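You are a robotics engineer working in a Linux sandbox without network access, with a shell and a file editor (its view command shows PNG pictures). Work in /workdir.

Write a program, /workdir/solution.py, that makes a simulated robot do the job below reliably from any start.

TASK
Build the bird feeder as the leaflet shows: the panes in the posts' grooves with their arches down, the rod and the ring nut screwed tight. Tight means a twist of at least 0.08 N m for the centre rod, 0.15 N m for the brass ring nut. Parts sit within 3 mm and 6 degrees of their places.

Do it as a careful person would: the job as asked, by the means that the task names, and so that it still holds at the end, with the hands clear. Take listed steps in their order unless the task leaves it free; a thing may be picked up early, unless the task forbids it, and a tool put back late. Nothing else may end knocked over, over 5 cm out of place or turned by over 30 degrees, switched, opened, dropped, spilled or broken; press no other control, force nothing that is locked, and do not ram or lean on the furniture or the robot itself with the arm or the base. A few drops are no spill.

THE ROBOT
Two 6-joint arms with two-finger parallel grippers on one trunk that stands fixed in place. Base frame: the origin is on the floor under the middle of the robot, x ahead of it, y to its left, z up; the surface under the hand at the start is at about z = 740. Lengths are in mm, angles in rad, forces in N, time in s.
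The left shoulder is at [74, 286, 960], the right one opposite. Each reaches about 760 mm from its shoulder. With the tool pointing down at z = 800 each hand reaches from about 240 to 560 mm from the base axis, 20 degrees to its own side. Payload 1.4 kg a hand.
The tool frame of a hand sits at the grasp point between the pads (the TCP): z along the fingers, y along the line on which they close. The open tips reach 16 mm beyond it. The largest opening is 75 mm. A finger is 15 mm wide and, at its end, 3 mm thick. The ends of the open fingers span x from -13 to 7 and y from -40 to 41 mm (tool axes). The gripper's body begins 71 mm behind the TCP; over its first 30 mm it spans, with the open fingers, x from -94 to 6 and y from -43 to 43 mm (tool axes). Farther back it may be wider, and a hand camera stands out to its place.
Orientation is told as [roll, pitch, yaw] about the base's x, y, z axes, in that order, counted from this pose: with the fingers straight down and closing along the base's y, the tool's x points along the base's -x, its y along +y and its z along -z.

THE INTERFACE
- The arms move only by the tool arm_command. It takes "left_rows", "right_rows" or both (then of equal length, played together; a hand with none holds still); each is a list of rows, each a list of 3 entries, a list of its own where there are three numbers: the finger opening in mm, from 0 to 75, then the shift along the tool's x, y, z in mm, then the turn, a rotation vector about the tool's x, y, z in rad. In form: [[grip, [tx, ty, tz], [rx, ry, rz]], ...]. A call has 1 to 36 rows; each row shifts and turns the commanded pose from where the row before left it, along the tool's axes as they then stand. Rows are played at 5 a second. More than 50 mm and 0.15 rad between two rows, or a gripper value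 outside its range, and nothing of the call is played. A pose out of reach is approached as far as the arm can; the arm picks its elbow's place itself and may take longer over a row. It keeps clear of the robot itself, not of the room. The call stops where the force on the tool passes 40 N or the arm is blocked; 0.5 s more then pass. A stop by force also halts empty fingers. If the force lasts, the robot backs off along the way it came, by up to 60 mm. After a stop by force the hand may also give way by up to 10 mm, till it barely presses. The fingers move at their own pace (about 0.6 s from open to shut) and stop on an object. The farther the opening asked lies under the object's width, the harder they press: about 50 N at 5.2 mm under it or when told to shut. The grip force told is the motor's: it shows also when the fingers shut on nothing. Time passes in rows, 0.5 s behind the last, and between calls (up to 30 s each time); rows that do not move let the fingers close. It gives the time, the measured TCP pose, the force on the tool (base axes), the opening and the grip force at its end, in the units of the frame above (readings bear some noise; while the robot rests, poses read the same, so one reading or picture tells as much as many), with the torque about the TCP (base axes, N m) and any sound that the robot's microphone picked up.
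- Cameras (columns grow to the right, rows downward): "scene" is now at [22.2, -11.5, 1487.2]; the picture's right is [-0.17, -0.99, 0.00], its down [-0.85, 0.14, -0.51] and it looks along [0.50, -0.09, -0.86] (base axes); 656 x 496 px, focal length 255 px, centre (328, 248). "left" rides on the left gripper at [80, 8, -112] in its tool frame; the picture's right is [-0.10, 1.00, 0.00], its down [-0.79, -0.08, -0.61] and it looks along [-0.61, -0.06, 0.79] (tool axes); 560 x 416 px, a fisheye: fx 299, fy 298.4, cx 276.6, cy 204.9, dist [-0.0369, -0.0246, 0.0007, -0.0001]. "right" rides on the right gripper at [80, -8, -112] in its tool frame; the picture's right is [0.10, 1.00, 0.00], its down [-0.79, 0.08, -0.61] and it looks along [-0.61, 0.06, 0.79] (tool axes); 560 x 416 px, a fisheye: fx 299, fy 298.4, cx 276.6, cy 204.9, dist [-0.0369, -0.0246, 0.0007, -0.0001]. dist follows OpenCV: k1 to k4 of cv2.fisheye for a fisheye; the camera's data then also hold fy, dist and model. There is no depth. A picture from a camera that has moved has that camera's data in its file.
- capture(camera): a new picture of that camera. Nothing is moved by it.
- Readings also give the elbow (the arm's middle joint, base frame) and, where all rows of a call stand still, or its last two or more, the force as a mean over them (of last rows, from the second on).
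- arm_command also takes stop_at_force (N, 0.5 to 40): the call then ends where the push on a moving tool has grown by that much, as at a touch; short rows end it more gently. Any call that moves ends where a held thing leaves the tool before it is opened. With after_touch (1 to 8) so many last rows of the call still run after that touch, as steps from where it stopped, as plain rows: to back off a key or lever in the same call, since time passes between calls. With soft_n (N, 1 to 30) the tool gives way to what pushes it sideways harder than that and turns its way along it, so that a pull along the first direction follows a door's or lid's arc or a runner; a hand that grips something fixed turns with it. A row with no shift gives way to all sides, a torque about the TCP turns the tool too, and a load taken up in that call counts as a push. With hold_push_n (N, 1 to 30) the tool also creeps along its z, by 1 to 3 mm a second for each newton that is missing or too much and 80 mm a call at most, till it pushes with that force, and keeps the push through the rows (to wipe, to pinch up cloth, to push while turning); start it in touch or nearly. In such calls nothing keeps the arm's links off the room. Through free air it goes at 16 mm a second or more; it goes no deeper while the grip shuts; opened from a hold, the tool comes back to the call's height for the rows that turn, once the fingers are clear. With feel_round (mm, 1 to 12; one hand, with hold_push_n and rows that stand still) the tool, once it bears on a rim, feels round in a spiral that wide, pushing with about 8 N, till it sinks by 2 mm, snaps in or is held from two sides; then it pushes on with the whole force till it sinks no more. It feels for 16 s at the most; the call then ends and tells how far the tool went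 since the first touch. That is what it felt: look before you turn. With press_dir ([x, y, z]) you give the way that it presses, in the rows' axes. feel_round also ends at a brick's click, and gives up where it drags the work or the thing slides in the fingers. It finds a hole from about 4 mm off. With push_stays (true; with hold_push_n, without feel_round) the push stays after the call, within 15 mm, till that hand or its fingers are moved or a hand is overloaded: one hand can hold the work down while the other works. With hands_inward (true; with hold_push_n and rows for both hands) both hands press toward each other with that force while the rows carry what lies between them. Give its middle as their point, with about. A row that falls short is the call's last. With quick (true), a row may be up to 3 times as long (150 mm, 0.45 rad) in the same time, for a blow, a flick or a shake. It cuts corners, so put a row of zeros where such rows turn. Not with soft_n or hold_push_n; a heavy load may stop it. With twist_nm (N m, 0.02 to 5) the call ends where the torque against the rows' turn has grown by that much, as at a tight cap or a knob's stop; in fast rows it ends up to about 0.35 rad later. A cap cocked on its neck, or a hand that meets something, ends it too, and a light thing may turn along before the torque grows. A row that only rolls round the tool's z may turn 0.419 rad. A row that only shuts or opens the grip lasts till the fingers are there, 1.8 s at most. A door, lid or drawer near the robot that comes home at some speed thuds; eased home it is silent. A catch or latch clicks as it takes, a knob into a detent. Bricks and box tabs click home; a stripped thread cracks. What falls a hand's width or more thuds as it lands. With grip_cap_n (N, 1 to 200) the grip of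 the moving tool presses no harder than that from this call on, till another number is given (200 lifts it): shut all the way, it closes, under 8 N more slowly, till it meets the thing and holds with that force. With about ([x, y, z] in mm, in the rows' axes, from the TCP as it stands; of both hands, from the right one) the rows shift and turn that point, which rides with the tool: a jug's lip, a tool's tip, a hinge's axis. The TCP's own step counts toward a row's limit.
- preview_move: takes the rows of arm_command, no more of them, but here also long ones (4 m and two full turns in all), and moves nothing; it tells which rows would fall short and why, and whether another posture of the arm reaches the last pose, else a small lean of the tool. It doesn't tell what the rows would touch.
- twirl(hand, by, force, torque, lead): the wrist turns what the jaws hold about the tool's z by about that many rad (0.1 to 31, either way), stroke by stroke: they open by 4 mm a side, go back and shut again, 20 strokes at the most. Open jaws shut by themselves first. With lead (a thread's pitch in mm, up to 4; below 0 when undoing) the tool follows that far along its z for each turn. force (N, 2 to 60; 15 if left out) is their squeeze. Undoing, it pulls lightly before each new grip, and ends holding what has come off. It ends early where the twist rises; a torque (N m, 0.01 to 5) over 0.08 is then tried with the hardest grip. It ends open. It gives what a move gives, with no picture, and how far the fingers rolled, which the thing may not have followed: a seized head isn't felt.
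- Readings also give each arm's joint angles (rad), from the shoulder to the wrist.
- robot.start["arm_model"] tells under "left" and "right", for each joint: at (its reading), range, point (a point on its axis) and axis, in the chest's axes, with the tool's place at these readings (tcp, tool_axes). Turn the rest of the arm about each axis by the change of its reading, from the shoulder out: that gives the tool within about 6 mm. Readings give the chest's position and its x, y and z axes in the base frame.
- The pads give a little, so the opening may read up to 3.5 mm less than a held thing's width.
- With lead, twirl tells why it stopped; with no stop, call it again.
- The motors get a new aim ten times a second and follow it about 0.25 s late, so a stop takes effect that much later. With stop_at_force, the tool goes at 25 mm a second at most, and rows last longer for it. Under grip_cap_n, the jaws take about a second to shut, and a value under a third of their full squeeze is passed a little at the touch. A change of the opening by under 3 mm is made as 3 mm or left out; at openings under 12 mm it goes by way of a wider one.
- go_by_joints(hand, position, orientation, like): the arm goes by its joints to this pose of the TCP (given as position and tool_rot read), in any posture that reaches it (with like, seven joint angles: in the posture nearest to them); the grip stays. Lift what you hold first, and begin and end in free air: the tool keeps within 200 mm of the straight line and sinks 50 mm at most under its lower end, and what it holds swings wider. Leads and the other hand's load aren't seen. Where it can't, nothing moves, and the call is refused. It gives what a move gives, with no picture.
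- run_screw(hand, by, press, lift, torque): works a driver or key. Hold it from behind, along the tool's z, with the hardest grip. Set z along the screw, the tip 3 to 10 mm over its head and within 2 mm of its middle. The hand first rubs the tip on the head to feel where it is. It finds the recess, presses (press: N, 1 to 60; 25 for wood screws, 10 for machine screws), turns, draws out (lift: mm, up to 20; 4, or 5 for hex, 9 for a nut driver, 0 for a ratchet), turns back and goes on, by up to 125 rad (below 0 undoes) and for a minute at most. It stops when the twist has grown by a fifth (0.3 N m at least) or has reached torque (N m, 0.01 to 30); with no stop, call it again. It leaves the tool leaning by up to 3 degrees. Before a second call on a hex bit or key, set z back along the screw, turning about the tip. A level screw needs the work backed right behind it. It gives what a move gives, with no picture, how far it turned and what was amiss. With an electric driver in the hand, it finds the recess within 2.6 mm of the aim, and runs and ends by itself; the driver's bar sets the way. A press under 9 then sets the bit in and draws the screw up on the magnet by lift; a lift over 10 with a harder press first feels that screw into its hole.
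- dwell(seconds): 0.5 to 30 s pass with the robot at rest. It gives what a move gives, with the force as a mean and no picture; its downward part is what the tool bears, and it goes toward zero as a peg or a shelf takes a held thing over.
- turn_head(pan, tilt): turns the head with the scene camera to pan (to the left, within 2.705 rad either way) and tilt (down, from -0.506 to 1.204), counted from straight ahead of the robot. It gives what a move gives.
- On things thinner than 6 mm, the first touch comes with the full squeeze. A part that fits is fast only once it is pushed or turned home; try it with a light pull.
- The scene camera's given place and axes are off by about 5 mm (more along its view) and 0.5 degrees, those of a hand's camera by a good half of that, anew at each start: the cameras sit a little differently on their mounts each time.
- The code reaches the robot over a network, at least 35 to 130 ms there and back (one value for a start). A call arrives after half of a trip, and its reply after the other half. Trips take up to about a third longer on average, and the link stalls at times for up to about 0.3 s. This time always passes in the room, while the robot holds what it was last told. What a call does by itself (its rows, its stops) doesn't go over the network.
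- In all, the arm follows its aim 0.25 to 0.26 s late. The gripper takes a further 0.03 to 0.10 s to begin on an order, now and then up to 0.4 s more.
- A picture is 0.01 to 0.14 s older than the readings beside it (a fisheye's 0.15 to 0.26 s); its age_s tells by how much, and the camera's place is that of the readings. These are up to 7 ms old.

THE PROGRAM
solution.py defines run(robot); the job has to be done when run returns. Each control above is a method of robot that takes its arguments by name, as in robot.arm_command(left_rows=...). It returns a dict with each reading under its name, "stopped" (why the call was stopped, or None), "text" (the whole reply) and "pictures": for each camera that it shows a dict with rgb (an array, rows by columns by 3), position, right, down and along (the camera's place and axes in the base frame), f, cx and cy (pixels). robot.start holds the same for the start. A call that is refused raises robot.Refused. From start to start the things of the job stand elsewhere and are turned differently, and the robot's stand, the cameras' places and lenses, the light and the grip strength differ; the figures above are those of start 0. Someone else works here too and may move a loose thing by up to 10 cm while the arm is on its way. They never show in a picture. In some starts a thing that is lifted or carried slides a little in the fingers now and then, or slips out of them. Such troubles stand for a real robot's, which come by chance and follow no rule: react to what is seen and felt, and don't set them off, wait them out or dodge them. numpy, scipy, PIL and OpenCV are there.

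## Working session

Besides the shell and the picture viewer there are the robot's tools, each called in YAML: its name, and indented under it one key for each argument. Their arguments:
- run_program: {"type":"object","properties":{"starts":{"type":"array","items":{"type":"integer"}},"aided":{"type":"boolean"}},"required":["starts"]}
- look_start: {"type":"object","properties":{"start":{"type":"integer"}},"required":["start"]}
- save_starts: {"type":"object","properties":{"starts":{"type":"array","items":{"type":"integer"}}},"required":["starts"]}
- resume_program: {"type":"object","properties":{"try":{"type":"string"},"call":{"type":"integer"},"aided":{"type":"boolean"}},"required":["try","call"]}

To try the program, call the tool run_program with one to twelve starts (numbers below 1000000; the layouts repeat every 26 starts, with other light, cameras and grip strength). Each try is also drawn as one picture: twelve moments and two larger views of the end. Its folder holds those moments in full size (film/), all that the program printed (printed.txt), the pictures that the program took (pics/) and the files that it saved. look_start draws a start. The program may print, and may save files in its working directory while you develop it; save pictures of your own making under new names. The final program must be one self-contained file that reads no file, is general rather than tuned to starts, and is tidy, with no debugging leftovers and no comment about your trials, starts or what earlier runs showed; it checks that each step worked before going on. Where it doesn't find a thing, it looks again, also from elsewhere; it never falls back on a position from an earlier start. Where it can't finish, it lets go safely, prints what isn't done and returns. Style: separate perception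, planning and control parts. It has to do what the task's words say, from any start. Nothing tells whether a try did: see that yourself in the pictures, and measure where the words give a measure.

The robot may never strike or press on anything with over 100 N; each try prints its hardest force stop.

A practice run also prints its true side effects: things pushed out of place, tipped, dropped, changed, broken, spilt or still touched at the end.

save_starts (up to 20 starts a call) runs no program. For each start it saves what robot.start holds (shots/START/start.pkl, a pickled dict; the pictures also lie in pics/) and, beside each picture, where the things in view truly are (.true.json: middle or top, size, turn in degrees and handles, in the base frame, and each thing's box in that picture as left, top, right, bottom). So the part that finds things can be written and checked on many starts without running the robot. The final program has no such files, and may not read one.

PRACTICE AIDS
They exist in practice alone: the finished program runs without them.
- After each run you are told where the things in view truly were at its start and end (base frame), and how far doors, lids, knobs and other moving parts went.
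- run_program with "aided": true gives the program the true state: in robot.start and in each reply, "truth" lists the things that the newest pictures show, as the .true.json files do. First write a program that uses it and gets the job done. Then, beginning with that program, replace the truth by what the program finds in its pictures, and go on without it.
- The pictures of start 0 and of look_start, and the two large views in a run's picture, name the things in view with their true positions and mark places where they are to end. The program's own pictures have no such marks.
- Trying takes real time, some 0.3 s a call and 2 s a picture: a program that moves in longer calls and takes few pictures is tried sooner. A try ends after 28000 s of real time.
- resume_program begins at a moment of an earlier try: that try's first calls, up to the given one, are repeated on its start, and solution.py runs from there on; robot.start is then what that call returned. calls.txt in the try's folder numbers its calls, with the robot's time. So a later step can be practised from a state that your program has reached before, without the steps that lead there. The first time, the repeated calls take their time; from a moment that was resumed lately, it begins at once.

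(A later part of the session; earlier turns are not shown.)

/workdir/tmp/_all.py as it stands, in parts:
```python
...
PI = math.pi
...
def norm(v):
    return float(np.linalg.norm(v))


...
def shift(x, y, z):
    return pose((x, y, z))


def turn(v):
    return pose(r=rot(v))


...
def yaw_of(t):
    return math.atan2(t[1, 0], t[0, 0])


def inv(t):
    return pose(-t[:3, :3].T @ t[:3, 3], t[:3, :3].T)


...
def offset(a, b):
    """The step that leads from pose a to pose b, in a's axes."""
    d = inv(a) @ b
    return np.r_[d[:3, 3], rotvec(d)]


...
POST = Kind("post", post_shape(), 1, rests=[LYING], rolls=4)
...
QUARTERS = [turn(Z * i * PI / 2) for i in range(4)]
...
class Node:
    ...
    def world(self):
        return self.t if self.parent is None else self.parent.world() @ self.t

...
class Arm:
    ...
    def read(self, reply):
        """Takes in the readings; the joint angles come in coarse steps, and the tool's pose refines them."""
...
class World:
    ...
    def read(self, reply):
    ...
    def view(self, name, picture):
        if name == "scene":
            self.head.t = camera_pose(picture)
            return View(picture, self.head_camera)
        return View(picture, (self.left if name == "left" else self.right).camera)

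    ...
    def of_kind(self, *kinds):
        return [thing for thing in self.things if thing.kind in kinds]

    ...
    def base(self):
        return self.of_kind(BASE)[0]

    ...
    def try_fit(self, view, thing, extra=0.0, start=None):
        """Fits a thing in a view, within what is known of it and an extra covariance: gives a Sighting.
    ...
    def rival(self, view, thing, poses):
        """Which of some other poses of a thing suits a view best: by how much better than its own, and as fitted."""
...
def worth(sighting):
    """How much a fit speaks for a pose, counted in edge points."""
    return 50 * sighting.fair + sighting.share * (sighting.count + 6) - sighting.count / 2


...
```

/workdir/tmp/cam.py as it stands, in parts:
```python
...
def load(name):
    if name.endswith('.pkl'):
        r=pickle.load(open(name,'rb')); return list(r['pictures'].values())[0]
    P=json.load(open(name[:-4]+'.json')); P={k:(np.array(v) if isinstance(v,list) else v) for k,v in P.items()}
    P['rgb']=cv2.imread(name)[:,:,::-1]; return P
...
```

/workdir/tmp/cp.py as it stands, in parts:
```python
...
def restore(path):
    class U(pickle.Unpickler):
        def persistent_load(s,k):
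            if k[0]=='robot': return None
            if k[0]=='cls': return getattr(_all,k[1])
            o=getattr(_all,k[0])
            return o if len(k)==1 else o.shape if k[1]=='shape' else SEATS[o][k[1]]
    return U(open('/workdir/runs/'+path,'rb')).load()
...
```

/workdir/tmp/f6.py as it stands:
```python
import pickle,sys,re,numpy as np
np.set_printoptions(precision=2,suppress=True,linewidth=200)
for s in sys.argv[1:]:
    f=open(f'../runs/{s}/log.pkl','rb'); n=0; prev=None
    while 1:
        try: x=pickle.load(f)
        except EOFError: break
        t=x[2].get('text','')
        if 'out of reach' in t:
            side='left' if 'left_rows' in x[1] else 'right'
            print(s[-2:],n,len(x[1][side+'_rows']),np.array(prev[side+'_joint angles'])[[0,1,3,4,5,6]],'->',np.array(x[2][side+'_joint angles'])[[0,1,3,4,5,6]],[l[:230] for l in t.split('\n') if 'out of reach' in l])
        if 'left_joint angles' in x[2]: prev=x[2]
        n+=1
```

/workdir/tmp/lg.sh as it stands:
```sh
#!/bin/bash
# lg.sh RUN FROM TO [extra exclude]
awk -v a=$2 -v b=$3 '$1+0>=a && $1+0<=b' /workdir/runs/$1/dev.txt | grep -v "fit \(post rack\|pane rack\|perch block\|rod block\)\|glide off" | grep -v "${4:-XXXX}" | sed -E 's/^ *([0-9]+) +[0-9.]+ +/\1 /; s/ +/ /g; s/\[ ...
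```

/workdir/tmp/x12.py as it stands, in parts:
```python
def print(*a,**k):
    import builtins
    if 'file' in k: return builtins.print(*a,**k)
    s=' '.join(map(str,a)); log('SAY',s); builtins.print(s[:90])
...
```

```bash
cd /workdir/tmp; cat > g4.py <<'E'
from cp import *
import re,glob,sys
name,cp,a,b=sys.argv[1],*map(int,sys.argv[2:5])
W=restore(f'{name}/cp{cp:04d}.pkl').world; L=load(name)
posts=W.of_kind(POST); print(name,[p.t[:2,3].round() for p in posts],'base',W.base.t[:2,3].round(),round(yaw_of(W.base.t),2))
ev={}
for l in open(f'/workdir/runs/{name}/dev.txt'):
    w=l.split()
    if len(w)>2 and w[0].isdigit() and w[2] in 'take approach align probe run_in_grooves descend leave CHECKPOINT TROUBLE hand_over'.split(): ev.setdefault(int(w[0]),[]).append(' '.join(w[2:4]))
for i in range(1,b+1):
    c,kw,r,_=L[i]
    if 'left_position' in r: W.read(r)
    if i<a: continue
    s=''
    if c=='capture':
        v=W.view(kw['camera'],r['pictures'][kw['camera']])
        s=kw['camera'][0]+' '+' | '.join('%3d/%.2f'%W.try_fit(v,p)[:2] for p in posts)
    if s or i in ev: print(i,s,*ev.get(i,[]))
E
OMP_NUM_THREADS=1 python3 g4.py 032_start40 422 372 422;  OMP_NUM_THREADS=1 python3 g4.py 032_start43 479 435 479; OMP_NUM_THREADS=1 python3 g4.py 034_start66 539 490 574
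```

```text
032_start40 [array([45., 44.]), array([-45., -45.]), array([-45.,  45.]), array([ 45., -45.])] base [340.  84.] 1.55
373  leave
376 l  53/0.86 |  77/0.80 |  74/0.84 |  62/0.69
377 r 106/0.87 |  50/0.88 |  74/0.80 |   0/0.00 CHECKPOINT post take right[
380 r   0/0.00 |   0/0.00 |   0/0.00 |   0/0.00
386 r   0/0.00 |   0/0.00 |   0/0.00 |   0/0.00 approach
389 r   0/0.00 | 126/0.88 | 123/0.79 |  15/0.57
391 l  38/0.86 |  34/0.80 |  27/0.73 |  51/0.82 descend 117.50
392  align 102.50
397 r  28/0.74 | 129/0.83 | 110/0.78 |  20/0.58
398 l  38/0.84 |  34/0.07 |  24/0.10 |  51/0.81
403 r  28/0.59 | 129/0.83 | 115/0.77 |  20/0.62
404 l  38/0.84 |  34/0.03 |  24/0.13 |  51/0.82
406 r  26/0.56 | 129/0.81 | 112/0.78 |  15/0.52
407 l  38/0.86 |  34/0.05 |  24/0.10 |  51/0.81 probe 100.00
410  run_in_grooves descend 90.00
412  descend 45
415 r   8/0.07 | 128/0.86 |  68/0.72 |  15/0.57
416 l  37/0.84 |  34/0.00 |  24/0.07 |  51/0.81 descend 1.00
418  leave
421 l  37/0.81 |  34/0.65 |  27/0.70 |  51/0.05
422 r  39/0.11 | 119/0.72 | 104/0.81 |  15/0.29 CHECKPOINT pane take right[
032_start43 [array([ 45., -45.]), array([-45.,  45.]), array([45., 45.]), array([-45., -45.])] base [327.  60.] 3.02
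438  TROUBLE the
440 r   0/0.00 |   0/0.00 |   0/0.00 |   0/0.00
442 r  70/0.57 |  46/0.75 |  50/0.86 |  55/0.36
444 r  34/0.70 |  30/0.78 | 121/0.72 |  12/0.61
446 r   0/0.00 |   0/0.00 |   0/0.00 |   0/0.00
448 r   0/0.00 |   0/0.00 |   0/0.00 |   0/0.00 take right[-21.
450 r   0/0.00 |   5/0.00 |  22/0.57 |  86/0.18
456 r  12/0.11 |   0/0.00 |  98/0.80 |   0/0.00 approach
458 r  93/0.73 |   0/0.00 |   0/0.00 | 165/0.05
460 l  31/0.65 |  56/0.73 |  53/0.88 |  53/0.02 descend 117.50
461  align 102.50
463 r  88/0.53 |  40/0.80 |  18/0.71 | 165/0.02
464 l  31/0.65 |  56/0.26 |  53/0.78 |  53/0.02 probe 100.00
467  run_in_grooves descend 90.00
469  descend 45
472 r  47/0.53 | 100/0.89 |  54/0.87 | 166/0.11
473 l  30/0.72 |  56/0.00 |  53/0.53 |  53/0.00 descend 1.00
475  leave
478 l  30/0.78 |  56/0.71 |  51/0.63 |  53/0.00
479 r  33/0.56 | 123/0.93 |  74/0.89 | 168/0.09 CHECKPOINT pane take right[-10.
034_start66 [array([-45., -46.]), array([-44.,  44.]), array([ 45., -45.]), array([45., 45.])] base [344.  84.] 1.56
491 r  15/0.57 |  10/0.56 |  82/0.81 | 114/0.66
492 l 116/0.70 | 126/0.74 |   0/0.00 |  47/0.70 probe 10.00
495  descend 0.00
497  leave
500 l 116/0.75 | 126/0.76 |   6/0.42 |  52/0.86
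501 r  23/0.55 |  13/0.58 |  84/0.78 | 124/0.82 CHECKPOINT post take right[
505 r   0/0.00 |   0/0.00 |   0/0.00 |   0/0.00
511 r   0/0.00 |   0/0.00 |   0/0.00 |   0/0.00 approach
513 r 101/0.51 |  51/0.88 | 164/0.83 | 123/0.85
515 l  99/0.82 |  57/0.73 |  82/0.85 |  43/0.82 descend 117.50
516  align 102.50
520 r 105/0.51 |  83/0.88 | 164/0.83 | 132/0.91
521 l  99/0.84 |  57/0.73 |  82/0.86 |  41/0.81
523 r 104/0.55 |  81/0.89 | 164/0.85 | 128/0.91
524 l  99/0.79 |  57/0.73 |  82/0.84 |  41/0.81 probe 100.00
527  run_in_grooves descend 90.00
529  descend 45
532 r  53/0.68 |  77/0.83 | 165/0.90 | 122/0.87
533 l  99/0.71 |  57/0.73 |  82/0.83 |  41/0.77 descend 1.00
535  leave
538 l  99/0.17 |  57/0.73 |  82/0.85 |  41/0.79
539 r  52/0.67 |  74/0.86 | 165/0.84 | 128/0.87 CHECKPOINT pane take right[
543 r   0/0.00 |   0/0.00 |   0/0.00 |   0/0.00
549 r   0/0.00 |   0/0.00 |   0/0.00 |   0/0.00 approach
551 r   0/0.00 |   0/0.00 |  75/0.72 |  59/0.52
553 l 113/0.33 | 125/0.75 |  53/0.80 |  78/0.89 descend 117.50
554  align 102.50
558 r   0/0.00 |   0/0.00 | 131/0.83 | 101/0.47
559 l 117/0.22 | 123/0.78 |  53/0.56 |  78/0.90 probe 100.00
562  run_in_grooves descend 90.00
564  descend 45
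567 r  39/0.09 |  34/0.70 | 116/0.84 |  69/0.47
568 l  97/0.00 | 125/0.51 |  53/0.54 |  79/0.88 descend 1.00
570  leave
573 l  62/0.13 | 126/0.09 |  53/0.83 |  79/0.93
574 r  59/0.12 |  60/0.35 |  85/0.77 |  38/0.66 CHECKPOINT pane take right[
```

```bash
cd /workdir/tmp; for r in ../runs/03[24]_start*; do awk -v r=$(basename $r) '/descend 1.00/{getline; if ($0 ~ /None h/) print r, $0}' $r/dev.txt; done | sed -E 's/ +/ /g; s/\[ /[/g' | awk '{print $1,$2,$7,$8,$9,$10,$11,$12,$13}' | sed 's/err\[//' | sort -k4,4g | awk 'NR<=14 || NR>=92 || /start40 418|start66 535|start44 444|start66 570/'; ./lg.sh 032_start40 407 422 "fit base"; ./lg.sh 034_start66 524 539 "fit base"
```

```text
034_start44 481 3.4 -3.96 -6.13][-24. 20. 1.] bias[0.8 1.9
034_start69 1083 4.6 -1.37 -1.73][-6. 11. -1.] bias[1.7 3.8
034_start62 458 0.6 -1.24 -0.11][-2. -4. 5.] bias[0.6 1.7
032_start34 509 1.2 -1.15 0.04][-2. 2. 3.] bias[0.7 0.3
034_start55 497 1.6 -1.11 0.47][2. -2. 2.] bias[0.2 0.4
034_start44 528 2.0 -1. -0.66][-4. 5. 0.] bias[-1.3 1.4
032_start41 500 4.8 -0.96 -1.59][-4. 13. 3.] bias[0. 1.5
034_start44 1643 0.4 -0.95 -0.42][1. 1. 2.] bias[0.2 1.2
032_start32 547 1.1 -0.86 -0.52][0. -2. -4.] bias[0.9 2.8
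034_start44 823 0.9 -0.8 -0.14][-0. 3. 1.] bias[1.8 -0.1
034_start66 640 2.0 -0.76 -0.19][-5. 4. -3.] bias[1.3 1.4
034_start63 520 2.5 -0.75 0.11][3. -0. -3.] bias[0.7 -0.6
034_start68 940 0.3 -0.75 0.91][-2. -2. -4.] bias[0.8 0.1
034_start64 441 0.7 -0.67 -0.17][-1. -3. -1.] bias[1.8 -0.2
032_start40 418 4.4 0.06 0.83][7. -5. 2.] bias[6.4 9.9
034_start66 535 2.5 0.17 -0.58][-5. 3. 1.] bias[-1.1 -0.7
034_start66 570 1.7 0.41 0.19][-1. -2. -2.] bias[1. 0.9
034_start69 1013 1.0 0.57 -0.54][2. -3. -4.] bias[-1.5 0.9
032_start40 471 1.0 0.58 0.38][-0. 2. 2.] bias[0.3 0.1
032_start42 453 2.9 0.58 -0.17][-2. -2. -2.] bias[-1.2 1.6
032_start31 440 0.7 0.59 -0.06][2. -5. -1.] bias[-0.1 -2.5
032_start31 565 0.4 0.6 0.56][5. -1. 3.] bias[0.8 -1.1
032_start42 555 1.4 0.61 0.18][1. -1. -3.] bias[-0.2 -0.5
034_start44 1224 1.2 0.67 -1.18][-3. -7. -1.] bias[-0.4 3.8
032_start39 449 1.0 0.68 -0.05][-1. -6. -2.] bias[-1.2 0.9
032_start27 462 2.0 0.74 -0.65][-5. -3. -1.] bias[-2.1 2.8
034_start44 444 2.9 0.74 -0.86][2. -1. -4.] bias[-1.4 2.7
032_start27 394 1.6 0.75 -0.15][3. 2. 1.] bias[-1.9 -0.6
032_start43 475 0.1 0.75 -0.19][-2. 4. -1.] bias[-0.1 0.3
034_start63 396 2.6 0.78 -0.23][1. 1. -2.] bias[-0.7 -1.
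034_start54 496 1.0 0.81 -0.66][2. -1. 1.] bias[0.8 0.4
034_start68 833 1.3 0.93 0.58][1. 2. 3.] bias[0. -1.4
032_start39 417 1.3 0.94 0.68][-0. -2. -3.] bias[-2. 1.1
032_start31 473 0.3 1. -0.44][-1. -6. -1.] bias[-2.2 2.3
407 fit pane L n84 sh0.78/0.71 su1 d[0 0.2 0.1][-0 0 0]
407 fit pane L n84 sh0.78/0.71 su1 d[0 0.2 0.1][-0 0 0]
407 fit post L n45 sh0.88/0.84 su1 d[0 0.1 -0.1][-0 0 -3]
407 fit post L n58 sh0.81/0.77 su0 d[-0.1 -0 -0 ][0 -0 1]
407 -> None h 103.1 err[-0.26 -0.83][0 1 2] bias[5.9 8 2.1]
407 probe 100.00
410 -> True h 93.5 err[-1.04 -2.33][-1 1 2] bias[5.9 8 2.1]
410 run_in_grooves
410 descend 90.00
411 -> None h 91.0 err[-0.53 -1.25][1 -0 1] bias[6.3 8.8 2.1]
412 descend 45
414 -> None h 43.5 err[0.03 -0.88][-3 -1 2] bias[6.2 10.3 2.1]
416 -> None h 43.6 err[-0.01 -0.68][-2 -1 2] bias[6.2 10.3 2.1]
416 descend 1.00
418 -> None h 4.4 err[0.06 0.83][7 -5 2] bias[6.4 9.9 2.1]
418 leave
418 let_go right 3.10
419 grip (11.10) right tcp[336.6 128.7 868.8] gap11.1 F 0.1 M -0.01 0.02 spring -0.0
421 fit pane L n41 sh0.66/0.69 su13 d[0.4 1.4 1 ][15 -3 3]
421 fit post L n37 sh0.84/0.75 su6 d[0.1 0.7 0.1][-3 0 -9]
421 fit post L n52 sh0.05/0.03 su0 d[-0.3 -0.1 -0 ][0 -0 -3]
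422 fit pane R n43 sh0.29/0.27 su1 d[0.1 -0.6 -0.2][4 0 -2]
422 fit post R n37 sh0.16/0.17 su0 d[0 -0 0][-0 0 -1]
422 fit post R n15 sh0.24/0.24 su2 d[-0 0.5 0 ][-1 0 6]
422 -> None h 0.9 err[-0.1 1 ][15 -3 -4] bias[6.4 9.9 2.1]
422 CHECKPOINT pane
422 advance
422 install (pane,pane,pane)
422 bring pane ([0 45 25])
422 take right[10 -0 100]z[-0.68 0 -0.73] pane
524 fit pane L n58 sh0.78/0.80 su0 d[0 0 0.1][-0 0 0]
524 fit pane L n58 sh0.78/0.80 su0 d[0 0 0.1][-0 0 0]
524 fit pane L n58 sh0.77/0.79 su0 d[-0 0 0][-0 0 0]
524 fit post L n163 sh0.73/0.70 su1 d[0 -0.1 -0.1][0 0 1]
524 fit post L n59 sh0.77/0.77 su4 d[0.3 -0 -0.1][0 -0 3]
524 -> None h 104.0 err[-0.45 -0.53][-5 -2 1] bias[-2.1 -1.7 1.4]
524 check_hold
524 SHOWN pane 0.91
524 probe 100.00
527 -> True h 94.2 err[-0.41 0.14][-5 0 1] bias[-2.1 -1.7 1.4]
527 run_in_grooves
527 descend 90.00
528 -> None h 91.6 err[-0.62 -0.82][-8 0 1] bias[-1.7 -1.2 1.4]
529 descend 45
531 -> None h 47.1 err[-0.98 -0.57][-6 4 0] bias[-0.6 -0.7 1.3]
533 -> None h 47.4 err[-0.43 -0.86][-6 2 1] bias[-0.6 -0.7 1.3]
533 descend 1.00
535 -> None h 2.5 err[0.17 -0.58][-5 3 1] bias[-1.1 -0.7 1.3]
535 leave
535 let_go right 2.90
536 grip (10.90) right tcp[320.4 38.9 866 ] gap11.0 F 0.1 M 0.01 -0.02 spring 0.01
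538 fit pane L n20 sh0.73/0.81 su2 d[-0.6 -0.5 0.2][-3 -4 -1]
538 fit post L n115 sh0.15/0.08 su1 d[0.3 -0.4 -0 ][0 0 -16]
538 fit post L n57 sh0.71/0.72 su2 d[0.3 0.1 -0.1][-0 0 35]
539 fit pane R n22 sh0.79/0.79 su0 d[0 -0.3 0.1][4 -0 3]
539 fit post R n52 sh0.69/0.53 su6 d[-0.8 -0.1 -0 ][0 -2 37]
539 fit post R n75 sh0.85/0.80 su2 d[0.1 0.4 -0 ][1 -0 -13]
539 -> None h 0.3 err[0.02 -0.39][1 -5 14] bias[-1.1 -0.7 1.3]
539 CHECKPOINT pane
539 advance
539 install (pane,pane,pane)
539 bring pane ([0 45 25])
539 take right[6 -0 100]z[-0.68 0 -0.73] pane
```

```bash
cd /workdir/tmp; python3 - <<'E'
import cv2,numpy as np
rows=[]
for run,ns in (('032_start40',(416,421,422)),('034_start66',(533,538,539))):
    ims=[]
    for n in ns:
        im=cv2.imread(f'/workdir/runs/{run}/dv/{n:04d}.jpg')[::-1,::-1]
        im=cv2.resize(im[224:624,200:640],None,fx=1.1,fy=1.1,interpolation=cv2.INTER_CUBIC); cv2.putText(im,str(n),(5,20),0,.7,(255,255,255),2); ims.append(im)
    rows.append(np.hstack(ims))
cv2.imwrite('o.png',np.vstack(rows))
E
```

```text
(no output)
```

View /workdir/tmp/o.png

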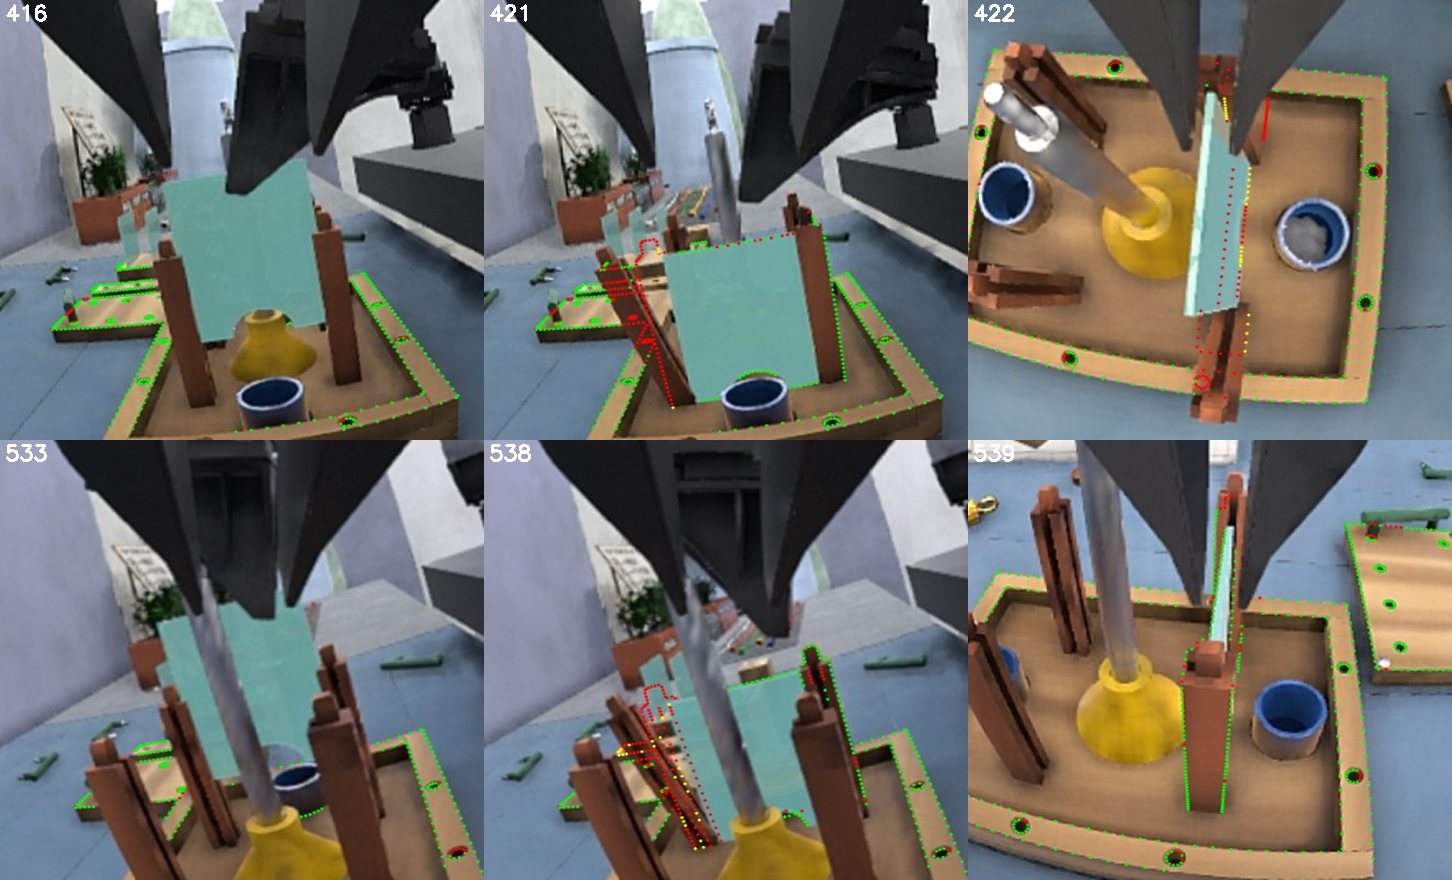

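```bash
cd /workdir/tmp; grep "LIKELY post" ../runs/034_start44/dev.txt ../runs/034_start66/dev.txt | head -8 | cut -c1-170; cat > g5.py <<'E'
from cp import *
import sys
def tips(post,angles,n=4):
    return [(a,k,post.t@turn(Z*2*PI*k/n)@shift(7.85,0,0)@turn(Y*a)@shift(-7.85,0,0)@turn(-Z*2*PI*k/n)) for a in angles for k in range(n)]
for name,cp,j,calls in (('032_start40',422,3,(421,422)),('034_start44',448,3,(447,448,462,465)),('034_start66',539,0,(538,539,553,559)),('032_start43',479,3,(458,460,478,479))):
    W=restore(f'{name}/cp{cp:04d}.pkl').world; L=load(name); p=W.of_kind(POST)[j]
    for i in range(1,max(calls)+1):
        c,kw,r,_=L[i]
        if 'left_position' in r: W.read(r)
        if i in calls:
            v=W.view(kw['camera'],r['pictures'][kw['camera']]); t=p.t; res=[]
            own=W.try_fit(v,p,np.diag(W.SLACK**2)*20,t)
            for a,k,u in tips(p,np.arange(.06,.4,.025),8):
                p.t=u; s=W.try_fit(v,p,np.diag(W.SLACK**2)*20,u); res.append((worth(s),a,k,s.share,s.count,offset(u,s.t)))
            p.t=t; res.sort(key=lambda x:-x[0])
            print(name,i,'own %.0f sh %.2f'%(worth(own),own.share),' | '.join('%.0f a%.2f k%d sh%.2f n%d'%x[:5] for x in res[:3]),res[0][5][:3].round(1))
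E
OMP_NUM_THREADS=1 python3 g5.py; sed -n 215,300p ../src/c_things.py
```

```text
../runs/034_start44/dev.txt: 846 1683.6      LIKELY post 2 shots share 0.80 merit 153 lead 51 [ 365. -145.  746.] [ 1.    0.01 -0.  ]
../runs/034_start44/dev.txt: 853 1703.3      LIKELY post 5 shots share 0.86 merit 456 lead 2 [ 364. -144.  748.] [-0.  1.  0.]
../runs/034_start44/dev.txt: 859 1717.8      LIKELY post 8 shots share 0.87 merit 747 lead 17 [ 364. -144.  748.] [-0.01  1.    0.  ]
../runs/034_start44/dev.txt: 863 1731.0      LIKELY post 2 shots share 0.83 merit 87 lead 1 [277. -12. 815.] [ 0.31 -0.01  0.95]
../runs/034_start44/dev.txt: 869 1744.7      LIKELY post 5 shots share 0.87 merit 293 lead 6 [277. -12. 815.] [ 0.31 -0.    0.95]
../runs/034_start44/dev.txt: 875 1759.5      LIKELY post 8 shots share 0.80 merit 418 lead 15 [277. -12. 815.] [ 0.31 -0.    0.95]
../runs/034_start44/dev.txt: 998 2069.4        LIKELY post 2 shots share 0.74 merit 126 lead 1 [220. -69. 771.] [ 0.26  0.85 -0.45]
../runs/034_start44/dev.txt:1004 2082.5        LIKELY post 5 shots share 0.87 merit 411 lead 8 [220. -69. 771.] [ 0.22  0.86 -0.45]
032_start40 421 own -4 sh 0.17 80 a0.21 k4 sh0.82 n112 | 77 a0.23 k4 sh0.80 n110 | 74 a0.26 k4 sh0.79 n110 [-0.1  0.6  0.8]
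032_start40 422 own 14 sh 0.29 79 a0.26 k4 sh0.81 n113 | 76 a0.23 k4 sh0.79 n113 | 63 a0.18 k4 sh0.76 n100 [-0.  -0.2  0. ]
034_start44 447 own -19 sh 0.14 78 a0.23 k4 sh0.83 n110 | 77 a0.21 k4 sh0.83 n109 | 77 a0.28 k4 sh0.82 n110 [-1.2  0.3  0.1]
034_start44 448 own 14 sh 0.42 68 a0.23 k4 sh0.88 n66 | 67 a0.28 k4 sh0.84 n67 | 67 a0.26 k4 sh0.86 n66 [-0.1 -0.1 -0.2]
034_start44 462 own 39 sh 0.63 62 a0.18 k4 sh0.76 n78 | 62 a0.21 k4 sh0.77 n75 | 61 a0.38 k4 sh0.78 n71 [-0.4  1.7  0.6]
034_start44 465 own -30 sh 0.16 82 a0.23 k4 sh0.84 n106 | 82 a0.21 k4 sh0.84 n106 | 78 a0.26 k4 sh0.82 n105 [-0.7 -0.1 -0.4]
034_start66 538 own -27 sh 0.17 106 a0.26 k6 sh0.89 n149 | 104 a0.23 k7 sh0.88 n150 | 103 a0.28 k6 sh0.88 n148 [-0.5 -0.4  0.4]
034_start66 539 own 43 sh 0.69 60 a0.21 k6 sh0.79 n60 | 60 a0.23 k6 sh0.79 n57 | 59 a0.26 k6 sh0.79 n55 [ 0.2 -0.   1.3]
034_start66 553 own 5 sh 0.37 78 a0.21 k6 sh0.78 n120 | 77 a0.28 k6 sh0.77 n118 | 77 a0.18 k6 sh0.78 n116 [ 0.7 -0.8  0.5]
034_start66 559 own -22 sh 0.24 11 a0.31 k6 sh0.41 n117 | 6 a0.28 k6 sh0.39 n121 | 5 a0.33 k6 sh0.37 n118 [ 0.8 -0.2 -0.5]
032_start43 458 own -73 sh 0.05 -9 a0.36 k0 sh0.19 n79 | -12 a0.38 k0 sh0.22 n82 | -22 a0.38 k7 sh0.09 n75 [-0.7 -1.5  0.7]
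032_start43 460 own -25 sh 0.02 -11 a0.11 k2 sh0.09 n39 | -13 a0.16 k2 sh0.10 n43 | -14 a0.13 k2 sh0.06 n42 [-0.   2.   0.3]
032_start43 478 own -26 sh 0.00 -12 a0.11 k1 sh0.12 n45 | -16 a0.18 k2 sh0.06 n42 | -16 a0.21 k2 sh0.06 n42 [0.  2.5 0.1]
032_start43 479 own -64 sh 0.10 -27 a0.31 k0 sh0.09 n79 | -29 a0.33 k0 sh0.07 n76 | -31 a0.38 k0 sh0.06 n76 [ 2.1 -0.1 -0.4]
        return shift(0, 0, -carry(t, self.shape.corners)[:, 2].min()) @ t

    def pinch(self, point, closing, way, width, depth, tilts, cost=0.0):
        """Adds grasps: the pads close on a point that lies so deep beyond the TCP.

        The way in is tilted round the closing line, and the fingertips never reach farther than without a tilt.
        At the depth SKIMMING their foremost part is set over the point, and then goes on till it meets what that lies on.
        """
        way = np.asarray(way, float)
        for tilt in tilts:
            along = rot(np.multiply(closing, tilt)) @ way
            tool = pose(point, np.c_[cross(closing, along), closing, along]) @ shift(3 - 0.4 * depth, 0, -depth)
            tips = carry(tool, FINGERTIP) - point
            excess = max((tips @ way).max() - (FINGERTIP[0][2] - depth), 0) * way
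            if depth == SKIMMING:
                excess += cross(way, cross(np.average(tips, 0, np.exp(tips @ way / 1.5)), way))
            self.grasps = np.concatenate([self.grasps, [pose(-excess) @ tool]])
            self.widths, self.costs = np.r_[self.widths, width], np.r_[self.costs, cost + 0.3 * min(abs(tilt), 1)]
            self.shallow = np.r_[self.shallow, max(depth - 11.5, 0)]
            self.presses = np.r_[self.presses, 4.5 * (depth == SKIMMING)]


def fan(most, pitch=0.2):
    return np.arange(-most, most + 1e-6, pitch)


BASE = Kind("base", base_shape(), 2)
for along, sign in itertools.product((-55, 0, 55), SIDES):
    BASE.pinch((along, 83, 34), sign * Y, -Z, 14, 10, fan(0.9, 0.3), abs(along) / 150)
    BASE.pinch((113, 0.6 * along, 34), sign * X, -Z, 14, 10, fan(0.9, 0.3), 0.2 + abs(along) / 150)

ROD = Kind("rod", rod_shape(), 0, rests=[LYING])
ROD.fits([BASE_STUD], (0.6, 0.6))
ROD.screws(5.0, Thread(from_above(148), 14, 0.08))
for height, extra in ((146, 0), (115, 0.1), (80, 0.2), (40, 0.6)):
    ROD.pinch((0, 0, height), X, -Z, 14, 2 if height > 100 else 12, fan(1.6), extra)
ROD.costs += 1.5 * np.arccos(-ROD.grasps[:, 2, 2])

CONE = Kind("cone", cone_shape(), 0, rests=[UPRIGHT, 2.03])
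CONE.fits([ROD_LENGTH], (1.0, 1.0), mate=ROD, entry=ROD_LENGTH + ROD_STUD, fall=15.0)
CONE.pinch((0, 0, 31), X, -Z, 26, 10, fan(1.5, 0.15))
CONE.pinch((0, 0, 33), X, -Z, 26, 12.5, fan(1.2, 0.15), 0.8)
CONE.pinch((0, 0, 31), X, unit(-Y + 0.3 * Z), 26, 10, fan(0.6), 0.8)
CONE.pinch((0, 0, 1), X, Z, 61, 8, fan(0.6), 1.5)

CUP = Kind("cup", cup_shape(), 0, squeeze=20.0, rests=[UPRIGHT, LYING])
CUP.fits([RECESS], (0.8, 0.8))
CUP.pinch((0, 0, 25), X, -Z, 36, 8, fan(1.6))
CUP.pinch((0, 0, 29), X, -Z, 36, 12.5, fan(1.2, 0.15), 0.8)
CUP.pinch((0, 0, 8), X, Z, 36, 8, fan(1.6), 0.8)

POST = Kind("post", post_shape(), 1, rests=[LYING], rolls=4)
POST.fits([TENON], (0.8, 0.8), 6)
for closing, (height, extra) in itertools.product((X, Y, -X, -Y), ((84, 0), (50, 0.3))):
    POST.pinch((0, 0, height), closing, -Z, 16, 2 if height > 60 else 9, fan(1.6), extra)
for closing in (X, Y, -X, -Y):
    POST.pinch((0, 0, 16), closing, Z, 16, 2, fan(1.5, 0.3), 0.5)
    for height, side in itertools.product((4, 20, 35, 50, 65, 80, 96), SIDES):
        POST.pinch((0, 0, height), closing, side * cross(closing, Z), 16, 11.5, fan(0.9, 0.3), 0.8 + (abs(height - 50) > 40))

PANE = Kind("pane", pane_shape(), 2, rests=[LYING])
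PANE.fits([POST_LENGTH], (0.9, 0.5), 39, POST, POST_LENGTH + TENON, 1.0)
for across in range(-24, 25, 4):
    PANE.pinch((across, 0, 89), Y, -Z, 3, 11, fan(1.05, 0.15), abs(across) / 100)
for across, height in itertools.product((-28, 28), (25, 45, 60, 75)):
    PANE.pinch((across, 0, height), Y, -np.sign(across) * X, 3, 6, fan(1.2), 0.5)
for across, side in itertools.product((-28, 28), SIDES):
    PANE.pinch((across, 0, 9), side * Y, Z, 3, 9, fan(1.2), 0.8)
    for tilts, extra in ((np.linspace(-0.9, 0, 7), 2.0), (vec(0.15), 3.0)):  # Fingers that point into the arch ride up it.
        PANE.pinch((across, 0, 2), X, side * Y, 24, 10, side * tilts, extra)
        PANE.pinch((across, 0, 3.5), X, side * Y, 24, SKIMMING, side * tilts, extra + 0.5)

FRAME = Kind("frame", frame_shape(), 4)
FRAME.fits([TENON], (0.9, 0.9), 45, POST, TIP - FLOOR - POST_LENGTH)
for along, sign in itertools.product((-15, 0, 15), SIDES):
    FRAME.pinch((44, along, 7.5), sign * X, -Z, 28, 12, fan(0.9, 0.15), abs(along) / 150)
    FRAME.pinch((48, along, 6), sign * Z, -X, 12, 8, fan(0.9, 0.3), 1.0)

PERCH = Kind("perch", perch_shape(), 2, rests=[LYING - 0.04])
PERCH.fits([PIN], (0.6, 0.7), 35)
for along, angle in itertools.product((-17, 0, 17), np.radians((-45, -30, -18, 0, 18, 30, 45))):
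    PERCH.pinch((along, 0, 20), rot(X * angle) @ Y, rot(X * angle) @ -Z, 12, 10, fan(0.8), abs(along) / 100)
for side, roll in itertools.product(SIDES, (-0.15, 0, 0.15)):
    for along in (-45, -17, 0, 17, 45):
        PERCH.pinch((along, 0, 20), rot(X * roll) @ Z * side, rot(X * roll) @ -Y * side, 12, 13.5 + 8 * abs(roll),
                    fan(0.96, 0.16), abs(along) / 100 + 2 * abs(roll))
```

```bash
cd /workdir/tmp; cat > g6.py <<'E'
from cp import *
import re,glob,sys
TIP=np.array([q@shift(7.85,0,0)@turn(Y*.23)@shift(-7.85,0,0)@inv(q) for q in QUARTERS])
for run in sorted(glob.glob('/workdir/runs/03[24]_start*'))[int(sys.argv[1])::2]:
    name=os.path.basename(run); lines=open(run+'/dev.txt').read().splitlines(); L=load(name)
    cps=[(int(l.split()[0]),l.split()[-1]) for l in lines if 'CHECKPOINT' in l]
    done=0; res=[]; cnt=0
    for (n0,_),(n,k) in zip(cps,cps[1:]):
        if k not in('pane','frame') or done>=5: continue
        done+=1
        part=[l for l in lines if l.split() and l.split()[0].isdigit() and n0<=int(l.split()[0])<=n]
        idx=[i for i,l in enumerate(part) if ' leave' in l]; ap=[int(l.split()[0]) for l in part if ' approach' in l]
        if not idx: continue
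        m=int(part[idx[-1]].split()[0])
        # before release: the world of the step before; after: of this step
        for cp,a,b in ((n0,ap[0],m),(n,m,n)):
            W=restore(f'{name}/cp{cp:04d}.pkl').world
            if cp==n0: W2=restore(f'{name}/cp{n:04d}.pkl').world; W=W2; new=[t for t in W.things if t.seat is not None and t.kind.name==k]; old=[t.t for t in restore(f'{name}/cp{n0:04d}.pkl').world.things if t.seat is not None and t.kind.name==k]; W.things=[t for t in W.things if t not in new or any(norm((t.t-o)[:3,3])<9 for o in old)]
            for i in range(a-3,b+1):
                c,kw,r,_=L[i]
                if 'left_position' in r: W.read(r)
                if c=='capture' and i>=a and kw['camera']!='scene':
                    v=W.view(kw['camera'],r['pictures'][kw['camera']])
                    for j,p in enumerate(W.of_kind(POST)):
                        if p.seat is None: continue
                        s=W.try_fit(v,p); cnt+=1
                        if s.share<0.55:
                            g,t=W.rival(v,p,p.t@TIP)
                            if g>15: res.append('%d:%d:%.0f'%(i,j,g))
    print(name[4:],cnt,' '.join(res)[:330],flush=True)
E
(OMP_NUM_THREADS=1 python3 g6.py 0 > g3a.txt 2>&1 &  OMP_NUM_THREADS=1 python3 g6.py 1 > g3b.txt 2>&1; wait); cat g3a.txt g3b.txt | sort; sed -n '/^def recover/,$p' ../src/h_lost.py
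```

```text
start27 172 392:3:20
start30 180 
start31 228 
start32 172 
start33 188 
start34 236 512:2:16
start35 188 
start39 196 483:2:24
start40 308 421:3:84 422:3:62 434:0:35 434:3:98 436:3:27 442:3:130 448:3:112 454:3:74 456:3:113 459:3:57 460:3:105 468:3:58 469:3:114 474:3:119 475:3:82 486:3:100 492:3:136 496:3:133 505:3:116 512:3:86 523:3:81 529:3:105 533:3:78 539:3:83 544:3:98 548:3:100 552:3:90 555:3:87 560:3:95 569:3:55
start41 228 
start42 204 
start43 192 
start44 556 447:3:94 448:3:53 460:3:88 462:3:27 465:3:113 466:3:22 469:3:111 470:3:21 478:3:92 479:3:27 516:1:28 526:0:59 531:0:102 537:0:61 537:1:133 539:0:71 539:1:79 541:1:90 543:1:95 545:1:137 547:1:62 549:1:81 558:0:135 558:1:42 564:0:125 564:1:59 579:0:125 586:0:127 595:0:127 600:0:127 606:1:133 608:1:99 612:1:47 618:1:56 627:1:64 655
start45 212 
start52 172 
start54 228 
start55 180 478:0:26
start59 204 628:0:16 641:0:19
start62 260 
start63 204 
start64 108 
start66 152 538:0:132 553:0:65 567:0:65 573:0:17 574:0:85 586:0:61 588:0:90 592:0:80 593:0:53 601:0:69 607:0:54 608:0:70 622:0:68 629:0:33 643:1:93 644:2:18 644:3:55
start68 228 
start69 180 957:2:25
def recover(world, shots, thing, rng):
    """Takes a thing to be where several shots show it, if they do; gives the lead of that pose over others, or None."""
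    trials = likely_poses(world, shots, thing, rng)
    if trials[0][1] < 0.38 or trials[0][0] < -30:
        return None
    merit, _, t = trials[0]
    take_to_lie(world, thing, t)
    return merit - max([other for other, _, each in trials if np.greater(thing.kind.apart(t, each), (6, 0.3)).any()],
                       default=0)
```

```bash
cd /workdir; sed -n '/^def take_to_lie/,/^def /p' src/h_lost.py; sed -n '/^def litter/,/^def /p' src/*.py; grep -n "^QUARTERS\|^def rotation_onto\|^def inv_all\|^def spins\|^def turned_by\|^def spun" -A3 src/a_geom.py src/c_things.py | head -50; cat tmp/ed.py; cat build.py; cat tmp/x7.py tmp/x12.py; sed -n 185,212p src/c_things.py
```

```text
def take_to_lie(world, thing, t):
    """Takes a thing to be at a pose that was found for it: in a niche, at rest on the table, or lying anyhow."""
    kind, room, level = thing.kind, still_room(world, [thing]), thing.kind.settled(t)
    thing.t, thing.parent, thing.astray = t, None, False
    for place, holder in niches(world, thing, 10):
        if np.less(kind.apart(holder.world() @ place, t), (3, 0.1)).all():
            return put(world, thing, place, holder, 0)
    level = shift(0, 0, TABLE) @ kind.resting(level)
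    if np.less(kind.apart(level, t), (4, 0.1)).all():
        world.lay(thing, level, 1.5, 0.02)
    else:
        world.estimate.doubt(thing, (1.5, 1.5, 1.5, 0.02, 0.02, 0.03), True, pose(kind.shape.middle))
    rises = np.arange(0, 45, 4)
    thing.depth = rises[np.argmax(np.minimum(room.gaps(kind.shape, moved_by(thing.t, np.outer(rises, Z))), 3))]


def recover(world, shots, thing, rng):
def litter(world, wanted):
    """The other loose parts that lie on or against the feeder, or over a wanted one: the highest first."""
    feeder = Room([thing for thing in world.things if thing is world.base or thing.seat is not None])
    above = Room([Node(t, None, wanted.shape) for t in moved_by(wanted.world(), np.outer((6, 15, 30), Z))])
    loose = [thing for thing in world.of_kind(*SEATS)
             if thing is not wanted and thing.seat is None and not thing.started and not world.holder(thing)]
    things = [thing for thing in loose for t in [thing.world()[None]]
              if feeder.gaps(thing.shape, t)[0] < 3 or above.gaps(thing.shape, t)[0] < -1.5]
    return sorted(things, key=lambda thing: -thing.middle()[2])


def plan_drag(world, way):
src/a_geom.py:90:def spun(t, pivot, yaw):
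src/a_geom.py-91-    """A pose turned round the upright through a point."""
src/a_geom.py-92-    return pose(pivot, rot(Z * yaw)) @ pose(-np.asarray(pivot)) @ t
src/a_geom.py-93-
--
src/a_geom.py:103:def turned_by(t, turns, pivot):
src/a_geom.py-104-    """A pose, or an array of poses, turned by rotation vectors round a point, all in its own axes."""
src/a_geom.py-105-    steps = np.tile(pose(), turns.shape[:-1] + (1, 1))
src/a_geom.py-106-    steps[..., :3, :3] = Rotation.from_rotvec(turns.reshape(-1, 3)).as_matrix().reshape(turns.shape + (3,))
--
src/a_geom.py:118:def inv_all(ts):
src/a_geom.py-119-    back = np.zeros_like(ts)
src/a_geom.py-120-    back[..., :3, :3] = np.swapaxes(ts[..., :3, :3], -1, -2)
src/a_geom.py-121-    back[..., :3, 3:] = -back[..., :3, :3] @ ts[..., :3, 3:]
--
src/a_geom.py:158:def rotation_onto(a, b):
src/a_geom.py-159-    """The least rotation that takes direction a to direction b."""
src/a_geom.py-160-    return rot(unit(cross(a, b)) * angle_between(a, b))
--
src/c_things.py:160:def spins(count):
src/c_things.py-161-    return np.array([turn(Z * a) for a in np.linspace(0, 2 * PI, count, endpoint=False)])
src/c_things.py-162-
src/c_things.py-163-
--
src/c_things.py:343:QUARTERS = [turn(Z * i * PI / 2) for i in range(4)]
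src/c_things.py-344-SEATS = {ROD: [shift(0, 0, FLOOR)],
src/c_things.py-345-         CONE: [shift(0, 0, FLOOR)],
src/c_things.py-346-         CUP: [shift(k * 82, 0, FLOOR - RECESS) for k in SIDES],
def _p(p): return '/workdir/'+p if '.' in p else '/workdir/src/'+p+'.py'
def sub(p,old,new,cnt=1):
    p=_p(p); s=open(p).read(); assert old in s,(p,old[:60]); open(p,'w').write(s.replace(old,new,cnt))
def cut(p,a,b,new):
    p=_p(p); s=open(p).read(); i=s.index(a); j=s.index(b,i) if b else len(s); open(p,'w').write(s[:i]+new+s[j:])
import glob,sys
src=''.join(open(f).read() for f in sorted(glob.glob('/workdir/src/[a-z]_*.py')))
for f in sys.argv[1:]: src+='\n\n'+open(f).read()
compile(src,'solution.py','exec')
open('/workdir/solution.py','w').write(src)
def print(*a,**k):
    import builtins
    if 'file' in k: return builtins.print(*a,**k)
    s=' '.join(map(str,a)); log('SAY',s); builtins.print(s[:90])
def script(job,resumed):
    if not resumed: return job.build()
    while job.due(): job.insist(job.advance)
def print(*a,**k):
    import builtins
    if 'file' in k: return builtins.print(*a,**k)
    s=' '.join(map(str,a)); log('SAY',s); builtins.print(s[:90])
def script(job,resumed):
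    job.suspect()
    while job.due(): job.insist(job.advance)
        self.stances = np.array([t @ twin for t in [pose()] + [rest for rest, _ in self.rests] for twin in self.twins])
        self.widths = self.costs = self.shallow = self.presses = np.zeros(0)
        self.grasps, self.thread = np.zeros((0, 4, 4)), None

    def fits(self, catches, play, span=0.0, mate=None, entry=0.0, fall=0.0):
        """How it goes in: straight down from the height entry, onto things of the kind mate, till the height fall.

        It may catch at the heights in catches, unless its points at span from its axis are within play (x, y).
        It is lined up at the height hover, where it is still free to move.
        """
        self.catches, self.play, self.span, self.mate = catches, vec(*play), span, mate
        self.entry, self.fall = max(entry, *catches), fall
        self.hover = self.entry if mate is not None and mate.thread else catches[0]

    def screws(self, lead_in, thread):
        """Its thread takes hold once it has gone on by lead_in."""
        self.thread, self.seat_spins = thread, spins(24)
        self.fall = self.entry - lead_in

    def apart(self, a, b):
        """How far its middle lies apart in two poses, and how far it is turned, its symmetry aside."""
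        angles = [norm(offset(a, b @ spin)[3:]) for spin in self.spins] if self.folds else [angle_between(a[:3, 2], b[:3, 2])]
        return norm(carry(a - b, self.shape.middle)), min(angles)

    def settled(self, t):
        """A pose turned round the middle into the nearest of the stances that it may have on a level face."""
        ups = self.stances[:, 2, :3]
        return turned_by(t, rotvec(rotation_onto(ups[(ups @ t[2, :3]).argmax()], t[2, :3])), self.shape.middle)
```

```bash
cd /workdir/tmp; OMP_NUM_THREADS=1 python3 f6.py 034_start62 034_start66 034_start69 034_start59 2>&1 | cut -c1-330; ./lg.sh 034_start64 535 600 "fit base" | head -60
```

```text
62 67 3 [-0.7   0.58  1.35  1.19  1.62  2.  ] -> [-0.7   0.58  1.35  1.19  1.62  2.  ] ['right hand out of reach, approached as far as the arm can: row 1 (row 1: joint 6 at its end (1 is at the shoulder); short by 3.0 mm and 0.017 rad)']
62 205 5 [ 0.54  0.45  2.09  0.15  0.61 -1.17] -> [ 0.54  0.49  2.1   0.1   0.61 -1.17] ['right hand out of reach, approached as far as the arm can: row 4 (row 4: the arm would meet the other arm; short by 5.0 mm and 0.0 rad)']
62 353 27 [ 1.34 -0.02  2.1   0.96  2.07  1.06] -> [ 1.25 -0.31  2.    1.11  2.04  1.33] ['left hand out of reach, approached as far as the arm can: row 6 (row 6: the arm would meet the other arm; short by 4.0 mm and 0.017 rad)']
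66 204 7 [0.62 0.64 1.55 0.73 0.79 1.76] -> [0.62 0.66 1.58 0.68 0.79 1.76] ['right hand out of reach, approached as far as the arm can: row 5 (row 5: the arm would meet the other arm; short by 5.0 mm and 0.0 rad)']
66 236 7 [0.62 0.65 1.55 0.73 0.79 1.76] -> [0.63 0.66 1.58 0.67 0.79 1.76] ['right hand out of reach, approached as far as the arm can: row 4 (row 4: the arm would meet the other arm; short by 3.0 mm and 0.0 rad)']
66 1154 32 [-1.    0.01  1.54  1.35  1.57  0.  ] -> [1.72 0.01 2.16 1.04 2.52 0.08] ["right hand out of reach, approached as far as the arm can: row 28 (row 28: the arm would meet the robot's body; short by 11.0 mm and 0.017 rad)"]
69 398 5 [ 0.66  0.47  2.09 -0.06  0.66 -0.77] -> [ 0.66  0.52  2.11 -0.12  0.66 -0.77] ['right hand out of reach, approached as far as the arm can: row 4 (row 4: the arm would meet the other arm; short by 5.0 mm and 0.0 rad)']
69 1147 10 [ 0.29  0.84  2.42 -1.27  0.35  1.22] -> [ 0.29  0.84  2.42 -1.27  0.35  1.22] ['right hand out of reach, approached as far as the arm can: row 1 (row 1: the arm would meet the other arm; short by 9.0 mm and 0.0 rad)']
59 756 4 [ 1.04  0.48  2.   -0.44  1.49 -1.35] -> [ 1.04  0.52  1.97 -0.44  1.5  -1.35] ['left hand out of reach, approached as far as the arm can: row 2 (row 2: the arm would meet the other arm; short by 3.0 mm and 0.0 rad)']
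535 fit post R n51 sh0.79/0.64 su1 d[-0.2 0 0.3][-1 1 -13]
535 fit post R n1 sh0.14/0.36 su0 d[-0 -0 -0][0 -0 -0]
535 -> None h 0.2 err[-0.08 -0.19][3 -1 2] bias[0.7 -0.8 0.3]
535 CHECKPOINT pane
535 advance
535 install (pane)
535 bring pane ([45 -0 25])
535 take right[6 2 99]z[0.05 -0.15 -0.99] pane
536 close_on right[6 2 99]z[0.05 -0.15 -0.99] pane
536 READY parks right
539 fit pane R n44 sh0.82/0.80 su1 d[-0.1 0.4 -0.1][-21 -6 -0]
542 grip (0,200.00) right tcp[582.7 -311.5 842.4] gap3.4 F 54.8 M 0.02 0.1 spring -0.05
544 let_go right 4.20 14
545 grip (18.20) right tcp[582.8 -313.2 843.2] gap18.4 F 0.0 M 0.11 -0.02 spring -0.0
546 TROUBLE the pane is stuck
546 SAY Trying again: the pane is stuck
546 advance
546 find pane
546 track_down pane
550 LIKELY pane 2 shots share 0.82 merit 131 lead 112 [586 -316 794] [-0 0.07 1 ]
556 LIKELY pane 5 shots share 0.90 merit 308 lead 219 [586 -316 793] [-0 0.06 1 ]
556 install (pane)
556 bring pane ([45 -0 25])
556 take right[2 2 101]z[0.34 -0.17 -0.92] pane
556 close_on right[2 2 101]z[0.34 -0.17 -0.92] pane
558 fit pane R n74 sh0.93/0.83 su7 d[0.1 -0.3 0.1][-50 15 -4]
561 grip (0,200.00) right tcp[581.6 -312.9 845.2] gap4.1 F 54.0 M 0.01 0.32 spring -0.09
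563 let_go right 4.90 14
564 grip (18.90) right tcp[580.2 -313.9 845.3] gap18.9 F 0.1 M 0.38 0.0 spring 0.2
565 TROUBLE the pane is stuck
565 SAY Trying again: the pane is stuck
565 advance
565 find pane
565 track_down pane
569 LIKELY pane 2 shots share 0.85 merit 130 lead 107 [586 -316 793] [0.01 0.05 1 ]
575 LIKELY pane 5 shots share 0.91 merit 318 lead 207 [586 -316 793] [-0 -0.05 1 ]
575 install (pane)
575 bring pane ([45 -0 25])
575 take right[3 2 100]z[-0.16 -0.18 -0.97] pane
575 close_on right[3 2 100]z[-0.16 -0.18 -0.97] pane
577 fit pane R n50 sh0.89/0.82 su7 d[0.2 -0.2 0.1][-50 17 -4]
580 grip (0,200.00) right tcp[581.4 -313 844.7] gap4.1 F 54.7 M -0.02 -0.21 spring -0.0
582 let_go right 5.10 14
583 grip (19.10) right tcp[580.6 -312.7 844.6] gap19.0 F 0.1 M -0.13 0.04 spring 0.0
584 TROUBLE the pane is stuck
584 SAY Trying again: the pane is stuck
584 advance
584 find pane
584 track_down pane
588 LIKELY pane 2 shots share 0.83 merit 138 lead 99 [586 -316 793] [0 -0.06 1 ]
594 LIKELY pane 5 shots share 0.90 merit 303 lead 199 [586 -316 793] [-0 -0.06 1 ]
594 install (pane)
594 bring pane ([45 -0 25])
594 take right[31 -0 65]z[-0.36 0 -0.93] pane
594 close_on right[31 -0 65]z[-0.36 0 -0.93] pane
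596 fit pane R n74 sh0.80/0.73 su7 d[0 -0.5 0.1][-50 -4 1]
600 grip (0,200.00) right tcp[584.7 -286.2 810.6] gap3.6 F 54.3 M 0.01 -0.69 spring 0.1
```

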